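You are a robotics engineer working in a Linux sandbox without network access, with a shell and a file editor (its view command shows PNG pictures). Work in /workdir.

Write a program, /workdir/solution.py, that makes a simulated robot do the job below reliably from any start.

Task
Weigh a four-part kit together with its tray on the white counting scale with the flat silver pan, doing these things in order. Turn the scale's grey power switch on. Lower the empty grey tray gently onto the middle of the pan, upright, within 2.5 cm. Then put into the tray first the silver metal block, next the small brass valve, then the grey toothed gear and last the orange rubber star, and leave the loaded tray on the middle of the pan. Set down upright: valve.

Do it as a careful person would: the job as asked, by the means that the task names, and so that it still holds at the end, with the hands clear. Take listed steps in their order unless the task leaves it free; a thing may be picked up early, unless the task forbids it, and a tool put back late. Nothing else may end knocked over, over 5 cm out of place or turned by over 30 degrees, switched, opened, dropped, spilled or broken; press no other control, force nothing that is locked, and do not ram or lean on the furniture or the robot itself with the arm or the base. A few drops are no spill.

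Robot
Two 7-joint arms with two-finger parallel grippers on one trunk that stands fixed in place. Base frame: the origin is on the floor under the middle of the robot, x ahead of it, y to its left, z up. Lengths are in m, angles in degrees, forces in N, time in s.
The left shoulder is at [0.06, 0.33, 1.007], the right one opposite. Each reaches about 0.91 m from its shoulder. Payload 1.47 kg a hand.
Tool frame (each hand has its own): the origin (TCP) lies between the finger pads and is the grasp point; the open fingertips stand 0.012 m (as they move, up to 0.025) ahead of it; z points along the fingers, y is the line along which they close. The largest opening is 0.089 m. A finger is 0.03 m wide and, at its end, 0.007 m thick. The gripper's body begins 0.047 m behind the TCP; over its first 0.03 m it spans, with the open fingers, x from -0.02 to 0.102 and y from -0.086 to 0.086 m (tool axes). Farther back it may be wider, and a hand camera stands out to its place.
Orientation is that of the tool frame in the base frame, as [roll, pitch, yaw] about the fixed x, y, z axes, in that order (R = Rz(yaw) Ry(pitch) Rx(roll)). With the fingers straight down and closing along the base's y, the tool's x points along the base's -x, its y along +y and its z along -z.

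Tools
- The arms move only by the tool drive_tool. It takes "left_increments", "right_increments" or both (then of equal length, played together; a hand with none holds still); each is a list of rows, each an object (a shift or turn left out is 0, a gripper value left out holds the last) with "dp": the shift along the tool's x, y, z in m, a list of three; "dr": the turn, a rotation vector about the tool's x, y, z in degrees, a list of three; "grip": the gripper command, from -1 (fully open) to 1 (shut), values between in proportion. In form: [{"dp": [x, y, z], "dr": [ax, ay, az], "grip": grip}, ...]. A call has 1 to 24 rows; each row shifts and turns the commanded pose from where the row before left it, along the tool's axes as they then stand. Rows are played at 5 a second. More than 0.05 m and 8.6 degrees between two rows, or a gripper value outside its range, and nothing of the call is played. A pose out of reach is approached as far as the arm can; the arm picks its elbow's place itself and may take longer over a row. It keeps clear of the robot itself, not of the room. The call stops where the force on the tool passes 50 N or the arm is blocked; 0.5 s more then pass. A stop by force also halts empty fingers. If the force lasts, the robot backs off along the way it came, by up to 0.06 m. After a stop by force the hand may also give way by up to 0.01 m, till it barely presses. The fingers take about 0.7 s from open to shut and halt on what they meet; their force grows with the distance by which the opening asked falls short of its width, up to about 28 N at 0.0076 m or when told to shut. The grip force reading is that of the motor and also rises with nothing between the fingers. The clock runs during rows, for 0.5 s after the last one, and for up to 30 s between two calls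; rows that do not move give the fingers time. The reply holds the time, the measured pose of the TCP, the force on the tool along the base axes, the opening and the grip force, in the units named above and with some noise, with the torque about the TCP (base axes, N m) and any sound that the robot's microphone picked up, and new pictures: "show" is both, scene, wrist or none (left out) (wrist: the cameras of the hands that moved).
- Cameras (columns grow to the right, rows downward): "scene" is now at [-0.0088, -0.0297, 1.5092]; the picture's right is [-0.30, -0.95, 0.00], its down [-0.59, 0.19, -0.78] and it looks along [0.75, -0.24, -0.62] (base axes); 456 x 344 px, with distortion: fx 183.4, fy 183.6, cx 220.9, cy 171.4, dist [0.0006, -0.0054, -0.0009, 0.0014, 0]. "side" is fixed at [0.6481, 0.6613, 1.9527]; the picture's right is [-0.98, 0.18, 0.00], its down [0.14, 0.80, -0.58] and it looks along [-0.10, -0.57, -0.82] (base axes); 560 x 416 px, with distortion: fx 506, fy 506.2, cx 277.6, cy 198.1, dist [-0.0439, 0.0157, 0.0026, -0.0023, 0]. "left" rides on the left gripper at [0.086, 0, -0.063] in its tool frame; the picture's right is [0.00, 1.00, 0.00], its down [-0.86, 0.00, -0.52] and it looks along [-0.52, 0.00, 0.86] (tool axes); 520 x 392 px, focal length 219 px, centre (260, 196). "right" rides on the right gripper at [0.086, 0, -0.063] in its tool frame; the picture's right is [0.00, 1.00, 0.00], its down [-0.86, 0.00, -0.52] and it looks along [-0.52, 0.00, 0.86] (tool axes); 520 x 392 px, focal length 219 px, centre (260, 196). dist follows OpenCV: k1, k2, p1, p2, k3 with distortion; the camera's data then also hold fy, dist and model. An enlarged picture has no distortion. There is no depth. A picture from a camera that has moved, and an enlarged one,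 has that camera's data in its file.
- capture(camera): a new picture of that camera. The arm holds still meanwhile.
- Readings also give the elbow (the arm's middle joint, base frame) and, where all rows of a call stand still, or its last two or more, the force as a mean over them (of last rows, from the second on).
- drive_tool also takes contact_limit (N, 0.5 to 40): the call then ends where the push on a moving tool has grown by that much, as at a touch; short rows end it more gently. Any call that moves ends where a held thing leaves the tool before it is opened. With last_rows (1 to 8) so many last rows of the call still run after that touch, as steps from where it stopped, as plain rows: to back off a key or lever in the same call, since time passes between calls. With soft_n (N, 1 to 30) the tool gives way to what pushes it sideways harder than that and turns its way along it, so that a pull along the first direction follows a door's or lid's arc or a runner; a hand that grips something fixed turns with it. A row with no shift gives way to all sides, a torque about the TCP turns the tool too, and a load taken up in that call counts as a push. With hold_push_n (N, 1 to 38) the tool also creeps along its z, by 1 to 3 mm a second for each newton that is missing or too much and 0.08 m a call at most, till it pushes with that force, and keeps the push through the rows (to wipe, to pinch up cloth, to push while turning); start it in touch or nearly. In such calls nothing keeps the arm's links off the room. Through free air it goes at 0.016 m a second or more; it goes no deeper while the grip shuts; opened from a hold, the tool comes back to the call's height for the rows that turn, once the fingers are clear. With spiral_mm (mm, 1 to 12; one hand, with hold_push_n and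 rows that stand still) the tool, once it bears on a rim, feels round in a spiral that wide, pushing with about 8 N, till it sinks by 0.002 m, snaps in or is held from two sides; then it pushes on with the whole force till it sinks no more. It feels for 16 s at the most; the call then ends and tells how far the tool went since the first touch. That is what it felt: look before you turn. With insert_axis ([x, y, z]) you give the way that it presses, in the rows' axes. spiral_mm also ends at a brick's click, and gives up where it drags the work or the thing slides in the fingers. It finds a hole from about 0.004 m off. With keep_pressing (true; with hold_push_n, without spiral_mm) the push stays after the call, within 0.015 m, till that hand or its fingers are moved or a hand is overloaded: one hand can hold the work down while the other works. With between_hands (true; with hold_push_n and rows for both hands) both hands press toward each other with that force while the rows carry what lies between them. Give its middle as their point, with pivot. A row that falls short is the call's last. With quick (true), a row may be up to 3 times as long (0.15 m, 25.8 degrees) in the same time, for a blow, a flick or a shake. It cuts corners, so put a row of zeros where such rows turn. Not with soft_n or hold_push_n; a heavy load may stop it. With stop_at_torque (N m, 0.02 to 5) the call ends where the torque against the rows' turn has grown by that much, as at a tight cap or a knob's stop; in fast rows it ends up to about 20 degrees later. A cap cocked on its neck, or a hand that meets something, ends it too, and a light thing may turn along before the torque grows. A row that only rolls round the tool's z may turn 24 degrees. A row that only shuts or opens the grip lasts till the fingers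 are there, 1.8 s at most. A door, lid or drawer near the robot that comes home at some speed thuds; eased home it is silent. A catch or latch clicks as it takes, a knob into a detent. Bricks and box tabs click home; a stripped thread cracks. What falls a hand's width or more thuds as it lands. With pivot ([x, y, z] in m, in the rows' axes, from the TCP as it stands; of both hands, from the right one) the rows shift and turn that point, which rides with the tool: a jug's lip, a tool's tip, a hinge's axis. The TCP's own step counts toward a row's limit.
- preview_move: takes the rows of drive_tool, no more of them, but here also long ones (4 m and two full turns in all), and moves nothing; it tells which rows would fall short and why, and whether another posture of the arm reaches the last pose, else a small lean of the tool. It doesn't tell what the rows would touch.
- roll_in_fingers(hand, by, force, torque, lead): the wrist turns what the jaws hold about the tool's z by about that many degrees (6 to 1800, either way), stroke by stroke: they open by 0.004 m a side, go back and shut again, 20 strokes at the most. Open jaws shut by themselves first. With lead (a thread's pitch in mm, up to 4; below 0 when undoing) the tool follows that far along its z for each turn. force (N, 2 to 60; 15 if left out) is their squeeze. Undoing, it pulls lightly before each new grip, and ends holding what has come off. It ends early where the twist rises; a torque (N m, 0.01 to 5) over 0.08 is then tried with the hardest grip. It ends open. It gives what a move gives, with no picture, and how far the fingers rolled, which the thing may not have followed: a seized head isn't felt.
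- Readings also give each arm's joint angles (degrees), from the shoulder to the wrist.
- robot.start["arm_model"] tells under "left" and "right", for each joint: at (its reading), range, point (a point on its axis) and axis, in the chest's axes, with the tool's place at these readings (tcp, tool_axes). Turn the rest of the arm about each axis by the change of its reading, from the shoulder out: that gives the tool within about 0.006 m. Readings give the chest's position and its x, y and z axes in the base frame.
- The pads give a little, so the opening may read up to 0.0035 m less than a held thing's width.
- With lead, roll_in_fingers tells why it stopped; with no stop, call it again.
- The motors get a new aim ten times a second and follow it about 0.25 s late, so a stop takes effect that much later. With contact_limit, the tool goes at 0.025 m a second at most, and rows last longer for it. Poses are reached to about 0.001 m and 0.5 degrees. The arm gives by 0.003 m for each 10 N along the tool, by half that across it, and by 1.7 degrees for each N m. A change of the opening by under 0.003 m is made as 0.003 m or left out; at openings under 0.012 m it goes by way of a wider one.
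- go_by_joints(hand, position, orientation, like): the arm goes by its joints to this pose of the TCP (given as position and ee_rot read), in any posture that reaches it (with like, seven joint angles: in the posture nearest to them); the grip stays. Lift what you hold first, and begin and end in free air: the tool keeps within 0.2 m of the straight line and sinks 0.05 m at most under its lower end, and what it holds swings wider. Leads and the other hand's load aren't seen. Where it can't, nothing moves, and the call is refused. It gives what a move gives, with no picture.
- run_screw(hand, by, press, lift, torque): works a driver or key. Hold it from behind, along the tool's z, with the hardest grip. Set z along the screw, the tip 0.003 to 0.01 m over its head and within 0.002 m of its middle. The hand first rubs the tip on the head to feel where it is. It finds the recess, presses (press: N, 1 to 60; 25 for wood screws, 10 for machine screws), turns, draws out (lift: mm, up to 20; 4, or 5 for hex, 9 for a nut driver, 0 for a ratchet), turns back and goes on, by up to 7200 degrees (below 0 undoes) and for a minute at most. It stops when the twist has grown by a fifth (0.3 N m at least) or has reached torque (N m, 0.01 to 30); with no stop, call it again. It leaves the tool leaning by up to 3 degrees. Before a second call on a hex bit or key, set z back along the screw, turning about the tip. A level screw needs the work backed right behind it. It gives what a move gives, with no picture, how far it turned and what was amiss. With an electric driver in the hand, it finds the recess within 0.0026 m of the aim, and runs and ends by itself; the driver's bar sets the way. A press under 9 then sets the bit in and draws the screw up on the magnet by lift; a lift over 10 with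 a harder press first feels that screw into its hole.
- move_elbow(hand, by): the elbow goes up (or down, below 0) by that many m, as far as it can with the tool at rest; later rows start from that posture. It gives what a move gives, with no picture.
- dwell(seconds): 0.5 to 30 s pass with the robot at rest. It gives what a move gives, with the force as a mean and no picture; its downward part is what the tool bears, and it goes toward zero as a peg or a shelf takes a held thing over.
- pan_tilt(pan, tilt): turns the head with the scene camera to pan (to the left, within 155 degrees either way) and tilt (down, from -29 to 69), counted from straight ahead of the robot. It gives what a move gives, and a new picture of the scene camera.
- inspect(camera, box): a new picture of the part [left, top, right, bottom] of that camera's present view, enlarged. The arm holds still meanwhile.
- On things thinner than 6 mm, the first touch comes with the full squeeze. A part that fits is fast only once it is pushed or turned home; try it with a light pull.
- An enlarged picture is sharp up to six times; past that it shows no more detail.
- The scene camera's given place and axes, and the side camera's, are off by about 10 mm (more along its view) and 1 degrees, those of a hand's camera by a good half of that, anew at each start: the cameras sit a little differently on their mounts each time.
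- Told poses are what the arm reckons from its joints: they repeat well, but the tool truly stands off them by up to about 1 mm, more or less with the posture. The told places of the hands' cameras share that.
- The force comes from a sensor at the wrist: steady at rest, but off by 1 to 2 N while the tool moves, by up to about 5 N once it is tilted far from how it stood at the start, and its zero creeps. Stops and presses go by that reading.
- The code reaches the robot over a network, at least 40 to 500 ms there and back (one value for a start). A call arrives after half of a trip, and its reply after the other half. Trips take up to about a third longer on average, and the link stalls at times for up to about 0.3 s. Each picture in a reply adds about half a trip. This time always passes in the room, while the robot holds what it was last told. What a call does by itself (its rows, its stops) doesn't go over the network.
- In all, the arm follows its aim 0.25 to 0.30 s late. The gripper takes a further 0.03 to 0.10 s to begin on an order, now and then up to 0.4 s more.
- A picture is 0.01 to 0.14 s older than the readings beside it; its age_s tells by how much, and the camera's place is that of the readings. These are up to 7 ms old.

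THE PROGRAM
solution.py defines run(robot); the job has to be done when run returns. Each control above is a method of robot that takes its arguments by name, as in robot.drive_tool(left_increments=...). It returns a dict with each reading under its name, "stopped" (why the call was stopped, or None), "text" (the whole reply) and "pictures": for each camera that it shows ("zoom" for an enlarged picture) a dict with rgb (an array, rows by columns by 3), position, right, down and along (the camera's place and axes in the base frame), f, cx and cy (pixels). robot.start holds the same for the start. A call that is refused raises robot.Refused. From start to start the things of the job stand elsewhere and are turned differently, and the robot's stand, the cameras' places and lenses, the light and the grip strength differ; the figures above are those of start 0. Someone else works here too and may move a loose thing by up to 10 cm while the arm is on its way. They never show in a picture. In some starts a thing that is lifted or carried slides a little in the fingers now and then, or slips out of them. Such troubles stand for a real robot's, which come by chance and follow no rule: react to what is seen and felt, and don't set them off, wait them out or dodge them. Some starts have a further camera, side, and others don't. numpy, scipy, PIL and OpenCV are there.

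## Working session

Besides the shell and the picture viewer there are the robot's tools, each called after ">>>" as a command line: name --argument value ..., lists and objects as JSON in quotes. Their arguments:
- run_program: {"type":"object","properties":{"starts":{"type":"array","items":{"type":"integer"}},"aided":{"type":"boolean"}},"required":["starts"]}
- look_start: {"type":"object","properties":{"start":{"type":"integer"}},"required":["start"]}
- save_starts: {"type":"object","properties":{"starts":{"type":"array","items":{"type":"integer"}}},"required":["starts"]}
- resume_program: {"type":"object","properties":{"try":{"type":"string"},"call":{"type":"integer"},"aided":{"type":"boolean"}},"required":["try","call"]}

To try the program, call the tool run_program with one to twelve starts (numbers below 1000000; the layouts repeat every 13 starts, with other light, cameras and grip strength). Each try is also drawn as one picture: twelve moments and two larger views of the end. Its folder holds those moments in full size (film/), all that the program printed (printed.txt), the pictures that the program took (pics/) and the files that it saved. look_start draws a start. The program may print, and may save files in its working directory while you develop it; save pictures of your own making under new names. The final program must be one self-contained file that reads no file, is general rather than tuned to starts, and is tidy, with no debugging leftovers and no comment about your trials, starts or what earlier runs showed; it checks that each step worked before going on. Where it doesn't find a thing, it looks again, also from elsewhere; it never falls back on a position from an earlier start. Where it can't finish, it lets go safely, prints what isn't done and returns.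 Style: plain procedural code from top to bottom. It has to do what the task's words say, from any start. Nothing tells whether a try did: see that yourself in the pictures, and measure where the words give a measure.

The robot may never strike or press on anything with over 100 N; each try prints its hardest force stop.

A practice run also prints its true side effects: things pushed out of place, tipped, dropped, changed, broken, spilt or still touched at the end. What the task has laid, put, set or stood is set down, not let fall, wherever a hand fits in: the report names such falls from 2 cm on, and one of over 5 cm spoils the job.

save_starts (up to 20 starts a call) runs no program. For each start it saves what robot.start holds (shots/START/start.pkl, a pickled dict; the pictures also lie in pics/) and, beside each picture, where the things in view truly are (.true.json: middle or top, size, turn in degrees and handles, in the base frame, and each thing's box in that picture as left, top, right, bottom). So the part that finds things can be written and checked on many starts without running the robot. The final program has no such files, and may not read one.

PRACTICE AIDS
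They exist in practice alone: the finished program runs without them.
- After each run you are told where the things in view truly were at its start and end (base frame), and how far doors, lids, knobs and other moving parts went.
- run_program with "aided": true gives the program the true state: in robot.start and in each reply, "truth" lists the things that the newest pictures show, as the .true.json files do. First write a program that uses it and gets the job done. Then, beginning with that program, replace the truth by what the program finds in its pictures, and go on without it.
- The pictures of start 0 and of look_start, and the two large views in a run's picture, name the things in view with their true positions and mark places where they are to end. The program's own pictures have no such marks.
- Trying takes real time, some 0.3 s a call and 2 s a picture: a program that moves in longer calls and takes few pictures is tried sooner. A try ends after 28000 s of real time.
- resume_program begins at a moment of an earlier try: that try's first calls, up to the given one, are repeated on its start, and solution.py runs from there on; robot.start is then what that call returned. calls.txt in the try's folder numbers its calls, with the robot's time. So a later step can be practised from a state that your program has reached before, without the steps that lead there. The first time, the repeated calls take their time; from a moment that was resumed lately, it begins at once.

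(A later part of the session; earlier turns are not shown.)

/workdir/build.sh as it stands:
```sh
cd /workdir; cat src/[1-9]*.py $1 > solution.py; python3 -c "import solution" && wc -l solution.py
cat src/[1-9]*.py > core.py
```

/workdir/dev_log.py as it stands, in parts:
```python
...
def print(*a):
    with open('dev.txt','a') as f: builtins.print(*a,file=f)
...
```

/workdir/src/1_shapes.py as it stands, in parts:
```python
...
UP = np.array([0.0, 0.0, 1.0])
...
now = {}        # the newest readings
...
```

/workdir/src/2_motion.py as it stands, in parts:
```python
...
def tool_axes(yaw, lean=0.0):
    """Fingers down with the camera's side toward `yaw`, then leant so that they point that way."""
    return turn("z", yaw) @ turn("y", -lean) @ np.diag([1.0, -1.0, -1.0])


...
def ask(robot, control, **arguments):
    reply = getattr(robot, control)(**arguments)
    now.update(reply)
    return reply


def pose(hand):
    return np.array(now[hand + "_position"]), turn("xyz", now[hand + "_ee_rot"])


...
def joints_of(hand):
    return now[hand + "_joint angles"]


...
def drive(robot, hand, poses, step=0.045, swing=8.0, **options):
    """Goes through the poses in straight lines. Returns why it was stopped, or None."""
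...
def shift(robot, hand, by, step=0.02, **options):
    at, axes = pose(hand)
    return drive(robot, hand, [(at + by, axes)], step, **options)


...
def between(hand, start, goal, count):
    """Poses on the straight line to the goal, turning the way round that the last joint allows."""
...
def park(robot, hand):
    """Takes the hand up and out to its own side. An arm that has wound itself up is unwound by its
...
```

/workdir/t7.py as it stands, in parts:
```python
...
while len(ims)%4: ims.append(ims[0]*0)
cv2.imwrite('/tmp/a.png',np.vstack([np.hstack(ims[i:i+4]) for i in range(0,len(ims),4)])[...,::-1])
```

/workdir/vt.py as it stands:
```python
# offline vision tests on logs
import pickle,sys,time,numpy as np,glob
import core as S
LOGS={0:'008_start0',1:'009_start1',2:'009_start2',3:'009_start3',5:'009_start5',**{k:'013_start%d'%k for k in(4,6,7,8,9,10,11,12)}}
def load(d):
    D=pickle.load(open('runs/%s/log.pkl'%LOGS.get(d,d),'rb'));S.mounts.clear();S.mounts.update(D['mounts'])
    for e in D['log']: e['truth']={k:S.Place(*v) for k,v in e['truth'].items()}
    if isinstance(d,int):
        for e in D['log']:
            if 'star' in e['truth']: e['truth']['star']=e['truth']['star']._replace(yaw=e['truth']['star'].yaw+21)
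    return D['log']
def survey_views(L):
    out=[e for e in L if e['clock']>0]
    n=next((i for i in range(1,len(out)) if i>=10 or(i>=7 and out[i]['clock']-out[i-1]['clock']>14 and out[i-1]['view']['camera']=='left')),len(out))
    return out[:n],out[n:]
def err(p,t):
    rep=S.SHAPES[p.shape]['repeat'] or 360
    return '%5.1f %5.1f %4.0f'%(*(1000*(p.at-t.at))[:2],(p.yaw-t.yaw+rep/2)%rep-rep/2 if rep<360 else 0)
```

```bash
cd /workdir; for s in 3 1; do echo "== $s"; uniq -c runs/015_start$s/dev.txt | cut -c5-170; done
```

```text
== 3
  1    short r 6 (row 6: the arm would meet the robot's body; short
  1    near 63.0 scale 1.49 6mm
  1    near 63.0 tester 1.09 11mm
  1    see 63.0 tray 10 1.13 0.36  1,0,0/-0 34s
  1    see 63.0 silencer 10 1.30  [0.131 0.281 0.   ] 315 73s
  1    see 63.0 block 10 1.52  -0,-1,0/0 24s
  1    see 63.0 valve 10 1.67  -1,-1,0/-0 2s
  1    see 63.0 gear 10 1.62  1,-0,0/3 4s
  1    see 63.0 star 10 1.67  -0,-2,0/0 4s
  1 survey ['scale -1,-1,0/-0', 'tester -1,-2,0/-0']
  1    stop 121.3 r  the torque grew by the amount ['heard: click'] [0.4235, -0.3569, 0.8468] [0.9, 2.3, 0.3] 0.012
  1 142.8 tray right cost 1.9 open 0.028 lean 0 twist -48 -5 [0.    0.    0.126] 1.3s
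  1    see 149.5 tray 1 2.00  -0,-1,0/-0 1s
  1    near 156.6 tray 0.34 3mm
  1    grip True 0.004 26.2 put z 0.9596
  1    stop 173.7 r  the force on the tool changed  [0.4115, -0.6225, 0.9588] [0.1, -0.8, -1.5] 0.004
  1    see 198.8 tray 3 1.91  1,0,0/-0 1s
  1 198.8 block right cost 4.0 open 0.074 lean 0 twist -2 -12 [ 0.028 -0.04   0.13 ] 3.7s
  1    see 210.0 block 1 1.68  1,-1,0/-0 1s
  1    near 216.5 block 0.68 2mm
  1    grip True 0.0501 28.3 put z 0.9616
  1    near 227.7 tray 0.91 3mm
  1    stop 234.6 r  the force on the tool changed  [0.4733, -0.6012, 0.9619] [0.2, -0.4, -2.6] 0.0501
  1    see 259.3 tray 3 1.85  1,0,0/-0 2s
  1    see 259.3 block 3 1.75  1,-0,0/0 2s
  1 259.3 valve right cost 2.3 open 0.056 lean 0 twist -53 -20 [0.044 0.045 0.13 ] 6.1s
  1    see 271.0 valve 1 0.79 0.75 0.22 0.52 NOT FOUND 1s
  1    see 297.8 valve 3 1.54  0,-1,0/-0 0s
  1 297.8 valve right cost 2.3 open 0.056 lean 0 twist -53 -20 [0.044 0.045 0.13 ] 2.5s
  1    see 305.7 valve 1 0.80 0.76 0.17 0.56 NOT FOUND 1s
  1    see 332.4 valve 3 1.62  0,-1,0/-0 0s
  1 332.4 valve right cost 2.3 open 0.056 lean 0 twist -53 -20 [0.044 0.045 0.13 ] 2.5s
  1    see 340.2 valve 1 0.78 0.70 0.19 0.51 NOT FOUND 1s
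  1    see 366.8 valve 3 1.55  0,-1,0/-0 0s
  1 366.8 valve right cost 2.3 open 0.056 lean 0 twist -53 -20 [0.044 0.045 0.13 ] 2.8s
  1    see 374.6 valve 1 0.79 0.77 0.21 0.55 NOT FOUND 1s
  1    see 401.5 valve 3 1.53  1,-1,0/-0 0s
  1 401.5 valve right cost 2.3 open 0.056 lean 0 twist -53 -20 [0.044 0.045 0.13 ] 2.9s
  1    see 409.5 valve 1 0.80 0.73 0.22 0.51 NOT FOUND 1s
  1    see 436.5 valve 3 1.56  0,-1,0/-0 0s
  1 Stopped: the hand does not get over the valve. Not done: valve, gear, star.
  1 mounts {'left': [-1.0, -2.7, -10.6, -0.0, 0.4, 0.0], 'right': [6.7, -3.8, -1.6, -0.5, -0.5, 0.2]}
== 1
  1    short r 6 (row 4: joint 1 at its end (1 is at the shoulder);
  5    short r 6 (row 5: joint 1 at its end (1 is at the shoulder);
  1    near 73.4 scale 1.55 18mm
  1    near 73.4 tester 1.30 26mm
  1    see 73.4 tray 10 1.24  -2,0,0/-0 11s
  1    see 73.4 silencer 10 1.55  [0.13  0.287 0.   ] -0 79s
  1    see 73.4 block 10 1.57  -0,-0,0/0 75s
  1    see 73.4 valve 10 1.66  -1,-0,0/-0 6s
  1    see 73.4 gear 10 1.81  -0,0,0/3 15s
  1    see 73.4 star 10 1.66  -0,-0,0/-0 9s
  1 survey ['scale -1,-1,0/-0', 'tester 0,-0,0/-0']
  1    stop 123.5 l  the torque grew by the amount ['heard: click'] [0.5472, 0.0486, 0.8456] [-0.9, -0.7, -0.2] 0.0119
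  1 146.1 tray right cost 3.3 open 0.028 lean 16 twist -86 -15 [0.    0.    0.126] 7.9s
  1    see 152.5 tray 1 2.18  -2,-0,0/0 1s
  1    near 160.2 tray 0.33 1mm
  1    grip True 0.0038 26.5 put z 0.9627
  1    stop 177.7 r  the force on the tool changed  [0.7263, -0.148, 0.9632] [-0.8, -0.2, -0.6] 0.0038
  1    see 196.6 tray 3 2.03  -1,-1,0/-0 1s
  1 204.1 block left cost 9.9 open 0.074 lean 40 twist -40 16 [ 0.022 -0.036  0.13 ] 7.8s
  1    see 211.3 block 1 0.75 0.68 0.76 0.59 0.38 0.39 0.32 0.11 NOT FOUND 2s
  1    see 241.2 block 3 1.49  0,-0,0/-0 8s
  1 241.2 block left cost 10.1 open 0.074 lean 40 twist -43 16 [ 0.022 -0.036  0.13 ] 8.6s
  1    see 254.8 block 1 1.82  0,0,0/-0 0s
  1    near 261.4 block 0.93 0mm
  1    grip True 0.05 27.7 put z 0.9659
  1    stop 270.0 l  the held thing left the tool; ['heard: thud'] [0.7277, 0.1333, 1.0286] [0.6, -0.2, -0.5] 0.0
  1 the block slipped out
  1    see 297.6 block 3 1.57  0,-0,0/0 6s
  1 297.6 block left cost 10.2 open 0.074 lean 40 twist -26 16 [ 0.022 -0.036  0.13 ] 7.5s
  1    see 312.1 block 1 1.92  1,-0,0/-0 1s
  1    near 319.1 block 0.90 0mm
  1    grip True 0.05 27.8 put z 0.9659
  1    near 328.8 tray 0.47 1mm
  1    stop 335.6 l  the force on the tool changed  [0.7461, -0.0858, 0.9723] [0.5, 0.3, -1.8] 0.05
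  1    stop 337.5 l  the force on the tool changed  [0.7462, -0.0857, 0.972] [0.9, 0.4, -0.7] 0.05
  1    see 363.4 tray 3 1.94  -1,-1,0/-0 1s
  1    see 363.4 block 3 1.76  -1,-0,0/-0 1s
  1 363.4 valve right cost 5.8 open 0.056 lean 32 twist 22 -10 [0.034 0.044 0.13 ] 6.4s
  1    see 373.5 valve 1 1.66  0,-0,0/-0 0s
  1    near 380.1 valve 0.94 1mm
  1    grip True 0.0315 27.7 put z 0.9748
  1    near 389.6 tray 0.78 3mm
  1    stop 396.9 r  the force on the tool changed  [0.7585, -0.0078, 0.975] [-1.0, -0.4, 0.9] 0.0315
  1    see 415.3 tray 3 1.96  -1,-0,0/-0 2s
  1    see 415.3 block 3 1.95  -1,-0,0/-0 2s
  1    see 415.3 valve 3 1.74  -0,-1,0/-0 0s
  1 424.8 gear left cost 4.9 open 0.083 lean 24 twist 5 13 [-0.03   0.032  0.13 ] 10.5s
  1    see 431.1 gear 1 1.78  -0,0,0/3 0s
  1    near 437.7 gear 0.78 0mm
  1    grip True 0.0581 27.6 put z 0.9578
  1    near 449.8 tray 0.80 2mm
  1    stop 457.2 l  the force on the tool changed  [0.6985, -0.0183, 0.9573] [0.4, 0.2, -1.2] 0.0581
  1    see 483.7 tray 3 1.95  -1,-0,1/-0 1s
  1    see 483.7 block 3 1.95  -1,-0,1/-0 1s
  1    see 483.7 valve 3 1.78  -0,-1,1/-0 0s
  1    see 483.7 gear 3 2.33  -1,-1,1/3 0s
  1    short r 18 (row 4: joint 1 at its end (1 is at the shoulder);
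  1    short r 20 (row 4: joint 1 at its end (1 is at the shoulder);
  1    short r 18 (row 4: joint 1 at its end (1 is at the shoulder);
  1    short r 20 (row 4: joint 1 at its end (1 is at the shoulder);
  1 503.6 star left cost 16.2 open 0.065 lean 24 twist -21 24 [-0.046 -0.04   0.13 ] 29.1s
  1    see 510.1 star 1 2.10  0,0,0/-0 0s
  1    near 516.5 star 1.72 0mm
  1    grip True 0.0381 27.2 put z 0.9603
  1    near 528.0 tray 0.93 1mm
 24    short r 6 (row 5: the arm would meet the other arm; short by
  1    see 567.0 tray 1 1.17  -1,-0,1/-0 1s
  1    see 567.0 block 1 2.10  -1,-0,1/-0 1s
  1    see 567.0 valve 1 1.95  -0,-1,1/-0 0s
  1    see 567.0 gear 1 1.51  -0,-1,1/6 0s
  1    see 567.0 star 1 0.70 0.71 0.67 0.60 NOT FOUND 0s
 36    short l 6 (row 1: joint 1 at its end (1 is at the shoulder);
  1    see 575.4 star 0 0.00 0.00 0.00 0.00 NOT FOUND 0s
 24    short r 6 (row 5: the arm would meet the other arm; short by
  1    see 607.6 tray 1 1.41  -1,0,1/-0 1s
  1    see 607.6 block 1 2.04  -1,-0,1/-0 1s
  1    see 607.6 valve 1 1.87  -1,-1,1/-0 0s
  1    see 607.6 gear 1 1.52  -1,-1,1/5 0s
  1    see 607.6 star 1 0.63 0.64 0.63 0.61 NOT FOUND 2s
  1    see 639.6 star 3 0.43 0.39 0.37 0.47 NOT FOUND 5s
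  1    see 666.7 star 3 0.47 0.48 0.49 0.36 NOT FOUND 5s
  1    see 696.6 star 3 0.41 0.39 NOT FOUND 2s
  1    see 712.5 star 3 0.49 0.38 0.35 0.33 NOT FOUND 5s
  1 Stopped: the star was not found. Not done: star.
  1 mounts {'left': [4.3, 0.6, -0.7, 0.6, -0.2, 0.0], 'right': [4.3, -4.6, 9.2, 0.2, -0.1, 0.2]}
```

```bash
cd /workdir && awk '$1>415 && $1<580' runs/015_start1/joints.txt | cut -c1-150; cat > show.py <<'EOF'
# show.py run clock clock ... -> /tmp/a.png (views with world outlines)
from vt import *
import cv2
L=load(sys.argv[1]);ims=[]
for c in sys.argv[2:]:
    e=min(L,key=lambda e:abs(e['clock']-float(c)));im=e['view']['rgb'].copy()
    cv2.putText(im,'%s %s'%(e['clock'],e['view']['camera']),(5,20),0,.6,(255,255,0),1);ims.append(cv2.resize(im,(650,490),interpolation=cv2.INTER_CUBIC))
while len(ims)%3: ims.append(ims[0]*0)
cv2.imwrite('/tmp/a.png',np.vstack([np.hstack(ims[i:i+3]) for i in range(0,len(ims),3)])[...,::-1])
EOF
python show.py 015_start1 211.3 516.5 528 567 607.6 328.8; cp /tmp/a.png /tmp/b.png; python show.py 015_start3 271 290 294
```

```text
415.3 r [ 0.646 -0.18   1.112] [180 -40  43] [116 -59 -74 104 -59  57   4] [ 0.21 -0.53  1.17] 0.0889 0.0 [-1.4, -0.8, 0.2]
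424.8 r [ 0.25  -0.55   1.188] [180   0 -30] [ 48 -60 -36 103 -38 125  34] [-0.07 -0.52  1.19] 0.0889 0.1 [-0.5, -0.2, 0.1]
426.6 l [0.252 0.552 1.184] [180   0  30] [ 23 -47 -35 107 -27 112  16] [-0.1   0.43  1.24] 0.0836 0.1 [0.5, 0.1, 0.4]
431.1 l [0.6   0.375 0.903] [180 -24  10] [ 46   9 -50 131  11  20  -2] [0.14 0.3  1.29] 0.0836 0.0 [0.4, 0.0, 0.4]
433.2 l [0.6   0.375 0.903] [180 -24  10] [ 46   9 -50 131  12  19  -2] [0.14 0.3  1.29] 0.0836 0.1 [0.3, 0.2, 0.2]
437.7 l [0.6   0.375 0.827] [-180  -24   10] [ 34  20 -35 131  33  10 -19] [0.19 0.28 1.27] 0.0836 0.2 [0.3, -0.1, -0.1]
439.9 l [0.6   0.375 0.828] [-180  -24   10] [ 34  20 -35 131  33  10 -18] [0.19 0.28 1.27] 0.0581 27.6 [-0.3, 0.0, 2.4]
441.9 l [0.6   0.375 0.837] [-180  -24   10] [ 36  18 -37 132  30  12 -17] [0.19 0.28 1.27] 0.0581 27.7 [0.4, -0.2, -2.1]
447.5 l [0.679 0.061 1.031] [-180  -24  -10] [ 58  27 -42  86  16  49   5] [0.18 0.21 1.25] 0.0581 27.6 [1.0, 0.7, -2.3]
449.8 l [ 0.698 -0.018  1.033] [180 -24 -15] [ 53  38 -36  67  19  56   5] [0.21 0.18 1.21] 0.0581 27.6 [0.8, 0.3, -2.1]
454.2 l [ 0.698 -0.018  0.972] [-180  -24  -15] [ 53  40 -34  75  20  48   4] [0.22 0.17 1.2 ] 0.0581 27.4 [0.4, -0.2, -2.1]
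457.2 l [ 0.698 -0.018  0.957] [-180  -24  -15] [ 53  40 -33  76  20  46   4] [0.22 0.17 1.2 ] 0.0581 28.4 [0.4, 0.2, -1.2]
458.9 l [ 0.699 -0.018  0.957] [-180  -24  -15] [ 53  40 -33  76  20  46   4] [0.22 0.17 1.2 ] 0.0696 0.1 [0.7, 0.2, -0.2]
460.8 l [ 0.699 -0.018  1.002] [-180  -24  -15] [ 52  39 -34  71  19  52   5] [0.22 0.18 1.21] 0.0696 0.0 [0.3, 0.0, 0.0]
462.2 l [ 0.698 -0.018  1.021] [-180  -24  -15] [ 52  38 -34  68  18  55   6] [0.22 0.18 1.21] 0.0696 0.0 [0.6, 0.0, 0.0]
463.7 l [ 0.698 -0.018  1.021] [-180  -24  -15] [ 52  38 -34  68  18  55   6] [0.22 0.18 1.21] 0.0886 0.1 [0.6, -0.1, 0.4]
465.0 r [ 0.25  -0.55   1.188] [180   0 -30] [ 48 -60 -36 103 -38 125  34] [-0.07 -0.52  1.19] 0.0889 0.0 [-0.9, -0.5, 0.6]
470.8 l [0.249 0.549 1.187] [180   0  30] [ 37 -54 -36 105 -33 119  26] [-0.09  0.48  1.21] 0.0886 0.1 [0.5, -0.2, 0.2]
476.0 r [ 0.672 -0.073  1.128] [180 -20  23] [ 164  -38 -113   64  -41   79   18] [ 0.26 -0.34  1.23] 0.0889 0.2 [-1.0, -0.7, 0.7]
479.6 r [ 0.579 -0.017  1.113] [-180  -40    3] [ 141   -5 -102  106  -39   45   56] [ 0.12 -0.31  1.3 ] 0.0889 0.0 [-1.3, -1.1, 0.9]
483.7 r [ 0.647 -0.181  1.112] [-180  -40   42] [ 141   -2 -132  106   31   42  -52] [ 0.12 -0.33  1.3 ] 0.0889 0.0 [-1.4, -0.9, 0.6]
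494.5 r [ 0.251 -0.55   1.19 ] [180   0 -30] [  99   33 -161  108   10  104  -33] [ 0.06 -0.21  1.28] 0.0889 0.2 [-0.4, -0.6, 0.8]
496.6 r [ 0.16  -0.579  1.322] [180   0 -30] [  78   19 -160   70    8  127  -48] [ 0.09 -0.29  1.3 ] 0.0889 0.0 [-0.8, -0.8, 0.8]
501.6 r [ 0.16  -0.58   1.322] [180   0 -30] [-35 -19 -20  70  -8 127 -28] [ 0.01 -0.32  1.3 ] 0.0889 0.0 [-0.7, -0.7, 0.6]
503.6 r [ 0.25  -0.55   1.187] [-180    0  -30] [-33 -31 -10 108  -5 102 -12] [-0.04 -0.28  1.28] 0.0889 0.0 [-0.6, -0.6, 0.8]
505.6 l [0.25  0.549 1.187] [180   0  30] [ 37 -54 -36 105 -33 119  26] [-0.09  0.48  1.21] 0.0655 0.1 [0.0, -0.4, 0.3]
510.1 l [0.523 0.296 0.904] [180 -24 -25] [ 83 -45 -81 140 -60  39  17] [0.09 0.54 1.22] 0.0655 0.0 [0.4, 0.3, 0.3]
512.1 l [0.526 0.297 0.905] [180 -24 -25] [ 84 -45 -81 140 -60  38  17] [0.09 0.54 1.22] 0.0655 0.0 [0.5, 0.1, 0.2]
516.5 l [0.525 0.297 0.831] [180 -24 -25] [  94  -42 -100  141  -72   27   24] [0.13 0.53 1.22] 0.0655 0.1 [0.5, -0.6, 0.4]
518.6 l [0.525 0.297 0.831] [-180  -24  -25] [  94  -42 -100  141  -72   27   24] [0.13 0.53 1.22] 0.0381 27.2 [0.2, -0.2, 0.9]
520.6 l [0.524 0.296 0.84 ] [-180  -24  -25] [ 93 -42 -97 141 -70  28  23] [0.12 0.53 1.22] 0.0381 27.0 [0.4, 0.2, 0.0]
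526.4 l [ 0.648 -0.014  1.032] [-180  -24  -14] [ 170  -38 -118   80  -49   63   43] [0.26 0.32 1.22] 0.0381 27.3 [0.2, 0.0, 0.4]
528.0 l [ 0.662 -0.053  1.033] [-180  -24  -12] [175 -59 -95  66 -78  82  50] [0.32 0.3  1.15] 0.0381 27.2 [-0.1, -0.1, 0.8]
530.7 l [ 0.668 -0.055  1.019] [179 -24 -11] [176 -64 -90  66 -85  85  52] [0.33 0.3  1.13] 0.0381 27.3 [0.6, -0.2, 0.3]
532.2 l [ 0.67  -0.055  1.016] [179 -24 -11] [176 -63 -92  66 -83  83  52] [0.33 0.3  1.14] 0.0381 27.0 [0.8, 0.2, 0.1]
534.4 l [ 0.672 -0.056  1.01 ] [179 -24 -10] [175 -67 -88  66 -88  85  53] [0.33 0.3  1.12] 0.0381 27.2 [0.8, 0.2, 0.6]
540.0 l [ 0.681 -0.058  0.986] [178 -25  -8] [175 -68 -91  67 -88  82  55] [0.33 0.3  1.12] 0.0381 27.0 [0.1, 0.1, 0.0]
543.1 l [ 0.684 -0.058  0.978] [178 -25  -8] [175 -68 -92  67 -89  81  56] [0.34 0.3  1.11] 0.0381 27.6 [0.3, 0.2, 3.1]
544.5 l [ 0.684 -0.058  0.977] [178 -25  -8] [176 -68 -92  67 -89  81  56] [0.34 0.3  1.11] 0.0508 0.0 [0.5, 0.1, 0.4]
545.6 l [ 0.684 -0.058  0.977] [178 -25  -8] [176 -68 -92  67 -89  81  56] [0.34 0.3  1.11] 0.0508 0.1 [0.4, 0.3, 0.4]
546.7 l [ 0.684 -0.057  0.981] [178 -25  -8] [176 -68 -92  66 -89  82  56] [0.34 0.3  1.11] 0.0508 0.0 [0.2, 0.1, 0.1]
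548.4 l [ 0.684 -0.058  0.981] [178 -25  -7] [175 -68 -92  67 -89  81  56] [0.34 0.3  1.12] 0.0889 0.1 [0.3, 0.0, 0.1]
549.6 r [ 0.25  -0.55   1.187] [-180    0  -30] [-33 -31 -10 108  -5 103 -12] [-0.04 -0.28  1.28] 0.0889 0.0 [-0.6, -0.7, 1.0]
550.8 l [ 0.684 -0.057  0.984] [178 -25  -7] [176 -68 -91  67 -89  81  56] [0.34 0.3  1.12] 0.0889 0.1 [0.2, 0.3, -0.1]
556.3 l [ 0.684 -0.056  0.989] [178 -25  -7] [176 -68 -91  66 -88  82  56] [0.34 0.3  1.12] 0.0889 0.0 [0.6, 0.0, 0.0]
561.8 l [ 0.684 -0.056  0.993] [178 -25  -7] [176 -67 -91  66 -88  82  56] [0.33 0.3  1.12] 0.0889 0.1 [0.4, 0.2, 0.0]
567.0 r [ 0.647 -0.18   1.112] [-180  -40   42] [  0   1   9 106  32  42 -51] [ 0.12 -0.32  1.3 ] 0.0889 0.1 [-1.3, -1.0, 1.0]
570.4 l [ 0.685 -0.056  0.993] [178 -25  -7] [176 -67 -91  66 -88  82  56] [0.33 0.3  1.12] 0.0889 0.0 [0.3, 0.1, 0.4]
575.4 r [ 0.251 -0.551  1.186] [180   0 -30] [-34 -31  -9 108  -5 102 -13] [-0.03 -0.28  1.28] 0.0889 0.1 [-0.2, -0.7, 1.0]
```

View /tmp/b.png

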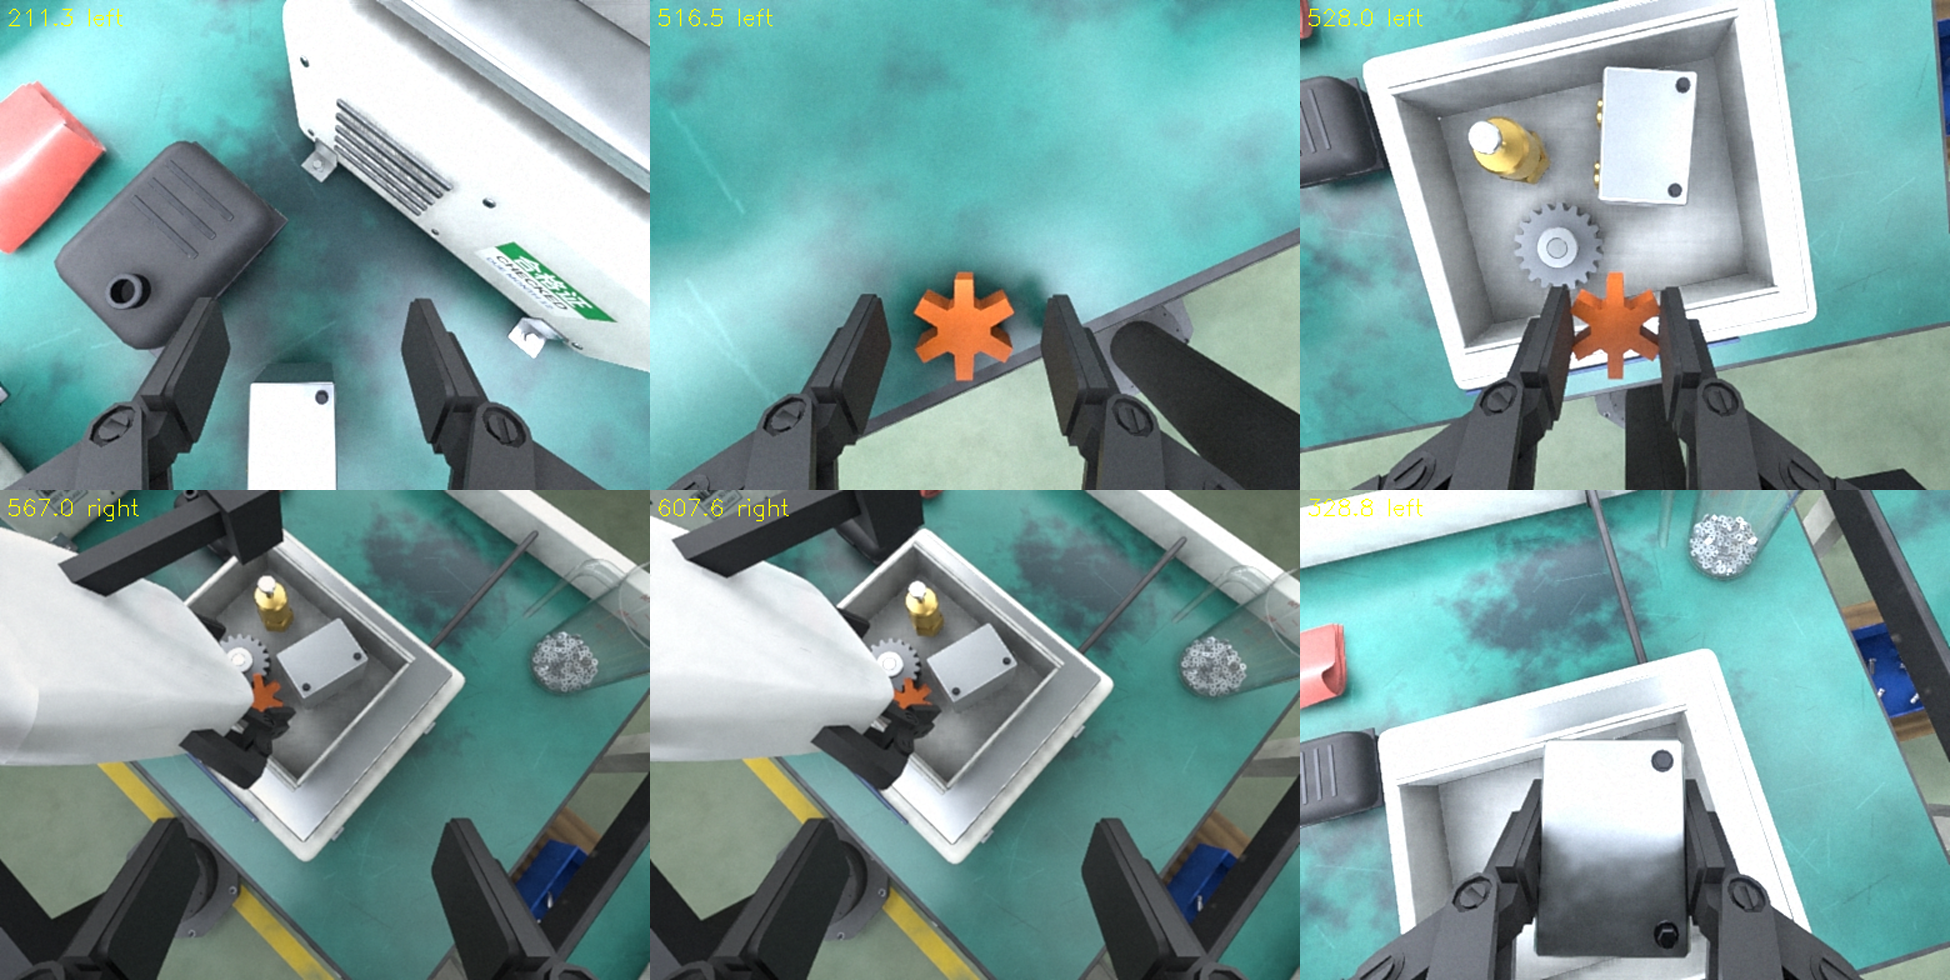

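View /tmp/a.png

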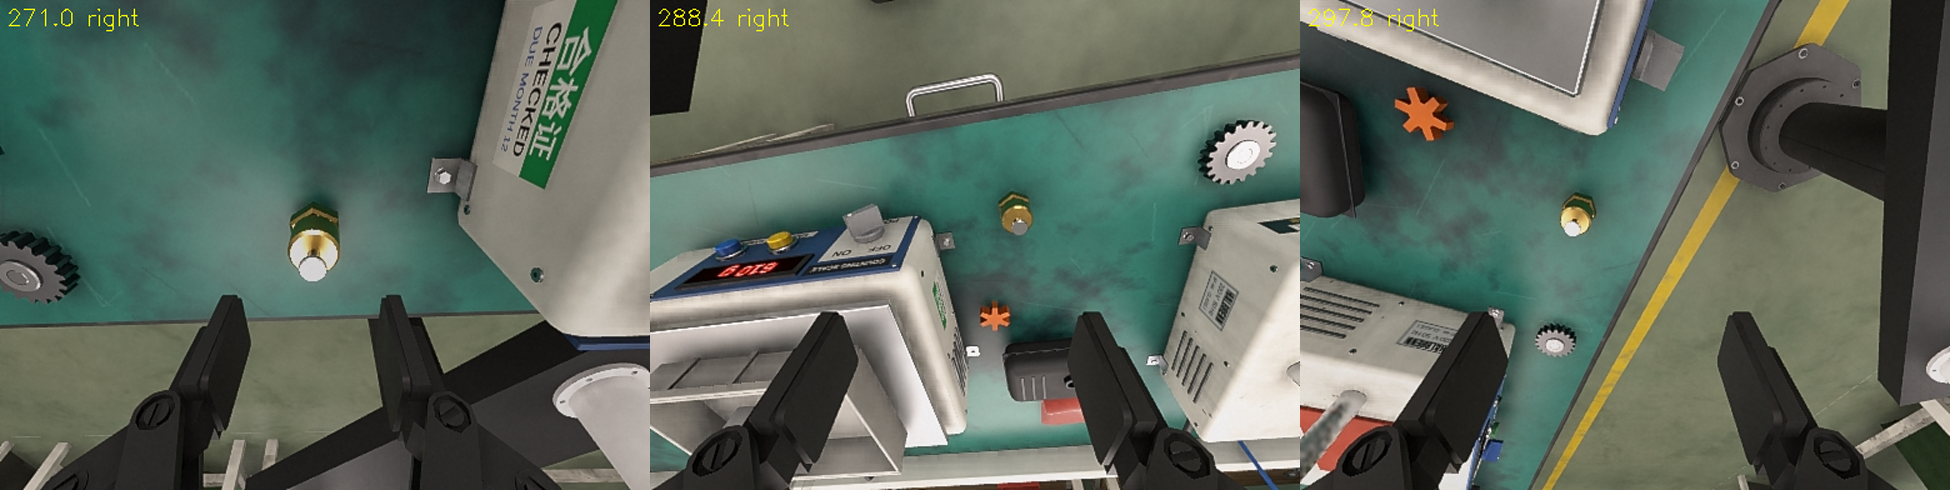

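```bash
cd /workdir && cat > js.py <<'EOF'
import sys,re,numpy as np
for d in sys.argv[1:]:
    R=[]
    for l in open(d+'/joints.txt'):
        g=re.findall(r'\[([^\]]*)\]',l);R.append([float(l.split()[0]),l.split()[1]=='l']+[float(x) for x in g[2].split()]+[float(g[3].split()[2])])
    R=np.array(R)
    for h in(1,0):
        r=R[R[:,1]==h];print(d,'rl'[h],'min',r[:,2:9].min(0).astype(int),'max',r[:,2:9].max(0).astype(int),'elbow',r[:,9].min())
EOF
python js.py runs/015_*; grep -c go_by runs/015_*/calls.txt; grep -n -E " (503|505|510|520|526|528)\.[0-9] s" runs/015_start1/calls.txt; python - <<'EOF'
import pickle,numpy as np,glob
f=sorted(glob.glob('/workdir/shots/*/start.pkl'))[0];d=pickle.load(open(f,'rb'))
for k,v in d['arm_model']['left'].items(): print(k,v)
EOF
for s in 7 11 5 0; do grep -E "short|NOT|Stop|slip|back|longer|no plan" runs/015_start$s/dev.txt | uniq -c | cut -c1-120; echo; done
```

```text
runs/015_start0 l min [-134  -53  -36   64  -57   11 -121] max [ 53  60 163 148  20 147 117] elbow 1.19
runs/015_start0 r min [  22  -63 -120   69  -65  -49 -130] max [175  66  -1 155  57 127 113] elbow 1.14
runs/015_start1 l min [-100  -97 -118   50 -126  -65 -117] max [176  46 136 148  68 158 168] elbow 1.0
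runs/015_start1 r min [ -35  -71 -161   56  -88   33 -118] max [175  33  23 148  32 138 120] elbow 1.11
runs/015_start11 l min [-13 -48 -35  60 -32  19 -32] max [ 57  43  24 116  13 114  70] elbow 1.19
runs/015_start11 r min [ -63 -116  -84   46 -172    8 -118] max [109  58  54 170  13 160 125] elbow 0.93
runs/015_start3 l min [-23 -45 -34  43 -41  23 -33] max [ 52  55  40 114   8 110  75] elbow 1.13
runs/015_start3 r min [ -56  -59  -86   93 -170   12 -118] max [ 68  30  53 169  19 123 132] elbow 1.2
runs/015_start5 l min [-132  -45  -34   62 -168    9 -123] max [ 42  80 170 155  30 154 149] elbow 1.06
runs/015_start5 r min [   9  -77 -103   50  -80   37  -56] max [176  57  -2 152  19 140 115] elbow 1.07
runs/015_start7 l min [ -15 -112 -106   85  -43   -5  -98] max [154  28  31 167  34 130 145] elbow 0.94
runs/015_start7 r min [-160  -78 -170   58 -175  -95  -98] max [128  65 117 176  35 109 176] elbow 1.11
runs/015_start0/calls.txt:1
runs/015_start1/calls.txt:2
runs/015_start11/calls.txt:1
runs/015_start3/calls.txt:0
runs/015_start5/calls.txt:1
runs/015_start7/calls.txt:0
224:224 503.6 s drive_tool
226:226 505.6 s drive_tool
227:227 510.1 s drive_tool
228:228 510.4 s capture
233:233 520.6 s drive_tool
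234:234 526.4 s drive_tool
235:235 528.0 s drive_tool
236:236 528.3 s capture
at [55.48, -18.3, -16.66, 109.24, -5.2, 88.3, -140.29]
range [[-175.0, 175.0], [-116.0, 118.0], [-175.0, 175.0], [-3.0, 181.0], [-175.0, 175.0], [-95.0, 178.0], [-175.0, 175.0]]
point [[0.06, 0.33, 0.0], [0.06, 0.33, 0.0], [0.0079, 0.4058, 0.2782], [0.0473, 0.375, 0.294], [0.3166, 0.1599, 0.3612], [0.3166, 0.1599, 0.3612], [0.3751, 0.1113, 0.2643]]
axis [[0.0, 0.0, -1.0], [0.8239, 0.5667, 0.0], [0.1779, -0.2587, -0.9494], [0.6352, 0.7671, -0.09], [-0.7683, 0.6395, 0.029], [0.6398, 0.7686, 0.0006], [-0.0009, 0.0, 1.0]]
slides [False, False, False, False, False, False, False]
tcp [0.3753, 0.1113, 0.1145]
tool_axes [[-1.0, 0.0012, -0.0009], [0.0012, 1.0, 0.0], [0.0009, 0.0, -1.0]]
      3    short r 6 (row 5: the arm would meet the robot's body; short
      1    short r 6 (row 6: the arm would meet the robot's body; short
      1    short r 18 (row 13: joint 4, 7 at its end (1 is at the should
      1    short l 18 (row 6: the arm would meet the other arm; short by
      1    short r 18 (row 13: the arm would meet the robot's body; shor
      1    short l 18 (row 6: the arm would meet the robot's body; short
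      1    short r 18 (row 14: joint 4, 7 at its end (1 is at the should
      1    short l 18 (row 8: the arm would meet the robot's body; short
      1    short l 18 (row 13: the arm would meet the other arm; short b
      1    short r 18 (row 14: the arm would meet the robot's body; shor
      1    short l 18 (row 14: the arm would meet the other arm; short b
      1    short r 18 (row 15: the arm would meet the robot's body; shor
      1    short l 18 (row 16: the arm would meet the other arm; short b
      3    short r 6 (row 5: the arm would meet the robot's body; short
      1    short r 6 (row 5: joint 6, 7 at its end (1 is at the shoulde
      3    short r 6 (row 5: the arm would meet the robot's body; short
      2    short r 6 (row 5: joint 6, 7 at its end (1 is at the shoulde
      1    short r 14 (row 5: joint 1, 6 at its end (1 is at the shoulde
      1    short r 6 (row 4: joint 3, 5, 6 at its end (1 is at the shou
      1    short r 6 (row 3: joint 6, 7 at its end (1 is at the shoulde
      2    short r 14 (row 5: the arm is stretched; short by 0.032 m and
      2    short r 14 (row 5: the arm is stretched; short by 0.041 m and
      1    short r 6 (row 5: joint 5, 6 at its end (1 is at the shoulde
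      1    short r 6 (row 3: joint 6, 7 at its end (1 is at the shoulde
      1    short r 6 (row 5: joint 5, 6 at its end (1 is at the shoulde
      1    short r 6 (row 3: joint 6, 7 at its end (1 is at the shoulde
      2    short r 14 (row 11: joint 6, 7 at its end (1 is at the should
      2    short r 14 (row 11: joint 5, 6, 7 at its end (1 is at the sho
      2    short r 14 (row 9: joint 5, 6 at its end (1 is at the shoulde
      2    short r 14 (row 5: joint 6 at its end (1 is at the shoulder);
      1    short r 14 (row 10: joint 5, 6 at its end (1 is at the should
      1    short r 14 (row 11: joint 5, 6, 7 at its end (1 is at the sho
      2    short r 14 (row 10: joint 5, 6 at its end (1 is at the should
      2    short r 14 (row 11: joint 6, 7 at its end (1 is at the should
      1    short r 14 (row 10: joint 5, 6, 7 at its end (1 is at the sho
      1    short r 14 (row 11: joint 5, 6, 7 at its end (1 is at the sho
      2    short r 14 (row 9: joint 5, 6 at its end (1 is at the shoulde
      2    short r 14 (row 5: joint 5, 6 at its end (1 is at the shoulde
      1    short r 14 (row 10: joint 5, 6 at its end (1 is at the should
      1    short r 14 (row 11: joint 5, 6, 7 at its end (1 is at the sho
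      2    short r 14 (row 10: joint 5, 6 at its end (1 is at the should
      1    short r 6 (row 5: joint 5, 6 at its end (1 is at the shoulde
      1    short r 6 (row 3: joint 6, 7 at its end (1 is at the shoulde
      3    short r 14 (row 5: joint 6 at its end (1 is at the shoulder);
      1    short r 6 (row 5: joint 5, 6 at its end (1 is at the shoulde
      1    short r 6 (row 3: joint 6, 7 at its end (1 is at the shoulde

      4    short r 6 (row 2: the arm would meet the robot's body; short
      1 the block is no longer where it was
      1 the valve is no longer where it was
      1 the gear slipped out

      5    short r 6 (row 5: joint 1 at its end (1 is at the shoulder);
      1 the block slipped out
      1 the gear is no longer where it was
      1 the star slipped out

      6    short r 6 (row 5: joint 1 at its end (1 is at the shoulder);
      1 the block is no longer where it was
```

```bash
cd /workdir && grep " r " runs/015_start7/joints.txt | cut -c1-120 | awk 'NR>12' | head -30; cat > ex6.py <<'EOF'


def show(tag,h,r=None):
    print(tag,now['clock'],np.round(now[h+'_position'],3),np.round(joints_of(h)).astype(int),np.round(now[h+'_elbow'],3),now.get('stopped') or '')
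def el(robot,h,by):
    try:
        r=ask(robot,'move_elbow',hand=h,by=by);show('  elbow %+.2f'%by,h);return r
    except robot.Refused as e: print('refused',e)
def P(x,y,z,yaw,lean): return (np.array([x,y,z]),tool_axes(yaw,lean))
def run(robot):
    now.update(robot.start);h='left'
    park(robot,'right');park(robot,h);show('park',h)
    rest=pose(h)
    def go(p,tag):
        drive(robot,h,between(h,pose(h),p,6));show(tag,h)
    A=P(.523,.296,1.02,-25,24);B=P(.68,-.07,1.033,-12,24)
    print(el(robot,h,-.08)['text'][:600])
    go(A,'A');go(B,'B')
    el(robot,h,.2);el(robot,h,-.04);shift(robot,h,.05*UP);show('up',h)
    go(A,'A');go(rest,'rest')
    print(el(robot,h,.2)['text'][:600]);el(robot,h,.2)
    go(A,'A');go(B,'B');go(A,'A');go(rest,'rest')
    el(robot,h,-.08);go(A,'A');el(robot,h,.2);go(B,'B');el(robot,h,.2);go(A,'A');el(robot,h,.2);go(rest,'rest');el(robot,h,.2)
EOF
sh build.sh ex6.py
```

```text
193.2 r [ 0.302 -0.142  0.848] [-133   16 -164] [ 49   3  16 143 -42  73 -98] [ 0.09 -0.27  1.3 ] 0.012 27.7 [0.2, 3.8, 
198.3 r [ 0.302 -0.152  0.849] [143  18 167] [  66  -40  -76  174 -117    2  -69] [ 0.03 -0.51  1.24] 0.0115 27.8 [2.0, 
201.7 r [ 0.302 -0.154  0.848] [130  15 163] [  73  -55 -103  171 -134    2  -71] [ 0.04 -0.58  1.16] 0.0115 27.9 [-4.1,
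203.6 r [ 0.302 -0.154  0.848] [130  15 163] [  73  -55 -103  171 -134    2  -71] [ 0.04 -0.58  1.16] 0.0283 0.1 [0.8, 0
205.4 r [ 0.276 -0.153  0.848] [130  15 163] [  67  -53 -103  176 -137    1  -72] [ 0.01 -0.57  1.17] 0.0283 0.1 [0.6, 0
208.2 r [ 0.278 -0.148  0.851] [-180   23 -180] [ -29  -39   64  152 -139  -34    3] [-0.06 -0.21  1.25] 0.0283 0.1 [0.2
209.4 r [ 0.278 -0.148  0.851] [-180   23 -180] [ -29  -39   64  152 -139  -34    3] [-0.06 -0.21  1.25] 0.0283 0.0 [0.2
211.4 r [ 0.277 -0.148  0.897] [-180   23 -180] [ -27  -44   57  148 -142  -43    4] [-0.08 -0.21  1.24] 0.0283 0.0 [0.3
213.2 r [ 0.277 -0.148  1.02 ] [-180   23 -180] [ -28  -47   45  132 -150  -64    5] [-0.09 -0.21  1.23] 0.0283 0.0 [0.4
214.8 r [ 0.277 -0.148  1.02 ] [-180   23 -180] [ -28  -47   45  132 -150  -64    5] [-0.09 -0.21  1.23] 0.0885 0.1 [0.3
221.7 r [ 0.266 -0.264  0.993] [-180  -10  120] [ -59  -31   46  135 -151  -78   32] [ 0.03 -0.21  1.28] 0.0885 0.1 [0.0
224.9 r [ 0.266 -0.264  0.993] [-180  -10  120] [ -59  -31   46  135 -151  -78   32] [ 0.03 -0.21  1.28] 0.0283 0.1 [0.0
230.6 r [ 0.279 -0.509  1.02 ] [-180   -2  -53] [-138  -47   59  123 -140  -86  140] [ 0.24 -0.23  1.23] 0.0283 0.0 [0.7
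233.0 r [ 0.282 -0.561  0.983] [-180    0  -90] [-157  -54   69  120 -131  -88  166] [ 0.29 -0.29  1.2 ] 0.0283 0.1 [0.4
236.2 r [ 0.28  -0.56   0.909] [180   0 -90] [-157  -57   76  129 -124  -79  163] [ 0.3  -0.28  1.18] 0.0283 0.2 [0.1, 0
240.6 r [ 0.281 -0.56   0.834] [-180    0  -90] [-160  -58   87  135 -116  -70  158] [ 0.31 -0.3   1.16] 0.0283 0.0 [0.7
242.7 r [ 0.281 -0.56   0.834] [180   0 -90] [-160  -58   87  135 -116  -70  158] [ 0.31 -0.3   1.16] 0.0039 25.9 [0.2, 
244.5 r [ 0.28  -0.56   0.844] [180   0 -90] [-160  -58   85  134 -117  -71  159] [ 0.31 -0.29  1.17] 0.0039 25.8 [0.6, 
250.1 r [ 0.477 -0.348  1.035] [180   0   0] [-134  -45   90   87 -134  -92  139] [ 0.24 -0.22  1.21] 0.0039 25.3 [0.5, 
251.5 r [ 0.477 -0.348  1.035] [-180    0    0] [-134  -45   90   87 -134  -92  139] [ 0.24 -0.22  1.21] 0.0039 26.5 [0.
255.3 r [ 0.479 -0.347  0.974] [-180    0    0] [-132  -48   92   96 -132  -84  136] [ 0.24 -0.2   1.2 ] 0.0039 26.5 [0.
258.1 r [ 0.479 -0.348  0.96 ] [-180    0    0] [-132  -49   93   97 -131  -83  135] [ 0.25 -0.2   1.2 ] 0.0039 26.3 [0.
259.6 r [ 0.479 -0.348  0.96 ] [-180    0    0] [-132  -49   93   97 -131  -83  135] [ 0.25 -0.2   1.2 ] 0.014 0.1 [0.6,
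261.4 r [ 0.479 -0.348  1.004] [-180    0    0] [-133  -48   90   91 -132  -89  137] [ 0.25 -0.21  1.2 ] 0.014 0.0 [0.4,
262.8 r [ 0.478 -0.348  1.02 ] [-180    0    0] [-134  -47   90   88 -133  -92  137] [ 0.25 -0.21  1.21] 0.014 0.1 [0.2,
264.6 r [ 0.478 -0.348  1.02 ] [-180    0    0] [-134  -47   90   88 -133  -92  137] [ 0.25 -0.21  1.21] 0.0888 0.1 [0.3
265.8 r [ 0.478 -0.348  1.02 ] [-180    0    0] [-134  -47   90   88 -133  -92  137] [ 0.25 -0.21  1.21] 0.0888 0.2 [0.3
268.5 r [ 0.42  -0.261  1.127] [180 -20  11] [ -90  -39   56  102 -134  -86  135] [ 0.1  -0.17  1.25] 0.0888 0.0 [0.3, 0
271.8 r [ 0.341 -0.186  1.112] [-180  -40   -9] [ -67  -73   34  127 -125  -81  154] [-0.02 -0.07  1.13] 0.0888 0.0 [0.2
276.0 r [ 0.373 -0.36   1.113] [180 -40  31] [ -59  -25   15  125 -133  -74   93] [ 0.03 -0.26  1.29] 0.0888 0.0 [0.4, 0
1207 solution.py
```

>>> run_program --starts '[1]' --aided true

```text
start 1: the program ran to its end; ended at 80 s after 27 calls; force stops 0; side effects: none; picture: runs/016_start1/film.png
truly, at the start (base frame, m): counting scale power switch middle [0.576, 0.053, 0.843], turned to 0.0 degrees (shut 0.0, open 90.0); counting tray middle [0.811, -0.376, 0.82], turned -90.0 degrees; scale pan top [0.73, -0.05, 0.926], turned -90.0 degrees; valve block middle [0.753, 0.212, 0.822], turned 131.0 degrees; counting tray top [0.811, -0.376, 0.804], turned -90.0 degrees; poppet valve middle [0.52, -0.055, 0.82], turned -162.0 degrees; hardened pump gear middle [0.601, 0.375, 0.809], turned 7.0 degrees; coupling spider middle [0.528, 0.295, 0.807], turned -154.0 degrees; poppet stem middle [0.52, -0.055, 0.854], slid to -0.0 (shut 0.0, open 0.008); counting scale sample button middle [0.579, -0.105, 0.84], slid to -0.0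 (shut 0.0, open 0.004); counting scale tare button middle [0.579, -0.045, 0.84], slid to -0.0 (shut 0.0, open 0.004)
truly, at the end (base frame, m): counting scale power switch middle [0.576, 0.053, 0.843], turned to 0.0 degrees (shut 0.0, open 90.0); counting tray middle [0.811, -0.376, 0.82], turned -90.0 degrees; scale pan top [0.73, -0.05, 0.926], turned -90.0 degrees; valve block middle [0.753, 0.212, 0.822], turned 131.0 degrees; counting tray top [0.811, -0.376, 0.804], turned -90.0 degrees; poppet valve middle [0.52, -0.055, 0.82], turned -162.0 degrees; hardened pump gear middle [0.601, 0.375, 0.809], turned 7.0 degrees; coupling spider middle [0.528, 0.295, 0.807], turned -154.0 degrees
truly, parts that move: counting scale power switch turns from 0 (shut) to 90 (open) degrees: 0 at the start, 0 to 0 on the way, 0 at the end; poppet stem slides from 0 (shut) to 8 (open) mm: -0 at the start, -0 to -0 on the way, -0 at the end; counting scale sample button slides from 0 (shut) to 4 (open) mm: -0 at the start, -0 to -0 on the way, -0 at the end; counting scale tare button slides from 0 (shut) to 4 (open) mm: -0 at the start, -0 to -0 on the way, -0 at the end; air decay tester sealing pad slides from 0 (shut) to 80 (open) mm: 0 at the start, 0 to 0 on the way, 0 at the end; air decay tester test button slides from 0 (shut) to 4 (open) mm: -0 at the start, -0 to -0 on the way, -0 at the end; scale pan slides from 0 (shut) to 5 (open) mm: -0 at the start, -0 to -0 on the way, -0 at the end; coils drawer slides from 0 (shut) to 359 (open) mm: 0 at the start, 0 to 0 on the way, 0 at the end
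-61 -63 130 -59  67  20] [0.092 0.577 1.17 ] 
B 26.5 [ 0.68  -0.069  1.035] [ 53  42 -33  59  15  61  16] [0.22  0.163 1.194] 
  elbow +0.20 27.8 [ 0.68  -0.069  1.036] [ 49  40 -24  59   8  60  19] [0.225 0.173 1.199] 
  elbow -0.04 29.8 [ 0.682 -0.066  1.035] [ 66  54 -66  57  46  68   5] [0.205 0.122 1.163] 
up 31.7 [ 0.68  -0.069  1.085] [ 59  54 -65  44  46  77   8] [0.228 0.14  1.162] 
A 35.4 [0.523 0.296 1.02 ] [ 122   30 -129  132   45   54  -55] [0.033 0.21  1.278] 
rest 39.0 [0.25  0.549 1.186] [  99   34 -161  108   11  103  -33] [0.057 0.207 1.278] 
  elbow +0.20 40.4 [0.25  0.55  1.186] [ 114   32 -170  109    5  102  -26] [0.023 0.226 1.284] 
clock: 40.4
left_position: [0.2501, 0.5497, 1.1863]
left_ee_rot: [-179.9, -0.3, 30.1]
left_ft_force: [-0.4, 0.3, -0.1]
left_moment: [-0.04, -0.06, 0.0]
left_opening: 0.0889
left_finger_force: 0.0
left_joint angles: [114.3, 31.6, -170.0, 108.7, 5.4, 102.2, -25.9]
left_elbow: [0.0229, 0.2258, 1.2841]
left hand out of reach, approached as far as the arm can: row 1
right_position: [0.25, -0.5504, 1.1872]
right_ee_rot: [-179.9, 0.0, -30.1]
right_ft_force: [-0.3, -0.1, 0.1]
right_moment: [0.02, -0.04, 0.01]
right_opening: 0.0889
right_finger_force: 0.0
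right_joint angles: [-7.5, -35.4, -24.0, 107.7,
  elbow +0.20 41.5 [0.25  0.55  1.187] [ 114   32 -170  109    5  102  -26] [0.023 0.226 1.284] 
A 45.2 [0.523 0.295 1.021] [ 125   28 -132  132   42   53  -53] [0.031 0.22  1.282] 
B 48.9 [ 0.681 -0.07   1.033] [ 64  51 -59  57  40  67   6] [0.209 0.129 1.169] 
A 52.5 [0.522 0.296 1.021] [ 128   27 -134  132   41   52  -52] [0.027 0.228 1.285] 
rest 56.2 [0.252 0.55  1.189] [ 100   33 -161  108   10  104  -32] [0.057 0.211 1.28 ] 
  elbow -0.08 58.1 [0.252 0.55  1.188] [  40   57 -144  104   36  121  -67] [0.249 0.21  1.203] 
A 61.9 [0.522 0.295 1.02 ] [  74   87 -127  127   89  112  -74] [0.178 0.061 1.055] 
  elbow +0.20 63.7 [0.522 0.296 1.021] [ 110   38 -122  130   54   62  -61] [0.047 0.165 1.254] 
B 67.4 [ 0.681 -0.07   1.033] [ 68  60 -77  57  57  72   2] [0.203 0.108 1.146] 
  elbow +0.20 69.3 [ 0.68  -0.072  1.033] [ 47  40 -20  60   5  59  20] [0.227 0.177 1.2  ] 
A 73.0 [0.523 0.298 1.021] [ 37 -22 -34 134  -5  42 -19] [0.023 0.395 1.295] 
  elbow +0.20 74.4 [0.523 0.297 1.022] [ 21 -19 -19 134   5  42 -26] [0.021 0.363 1.3  ] 
rest 78.1 [0.251 0.549 1.188] [-10 -35 -22 108 -14 104  -2] [-0.07   0.328  1.275] 
  elbow +0.20 79.5 [0.251 0.549 1.188] [-20 -33 -17 108 -10 103  -7] [-0.055  0.304  1.28 ]
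```

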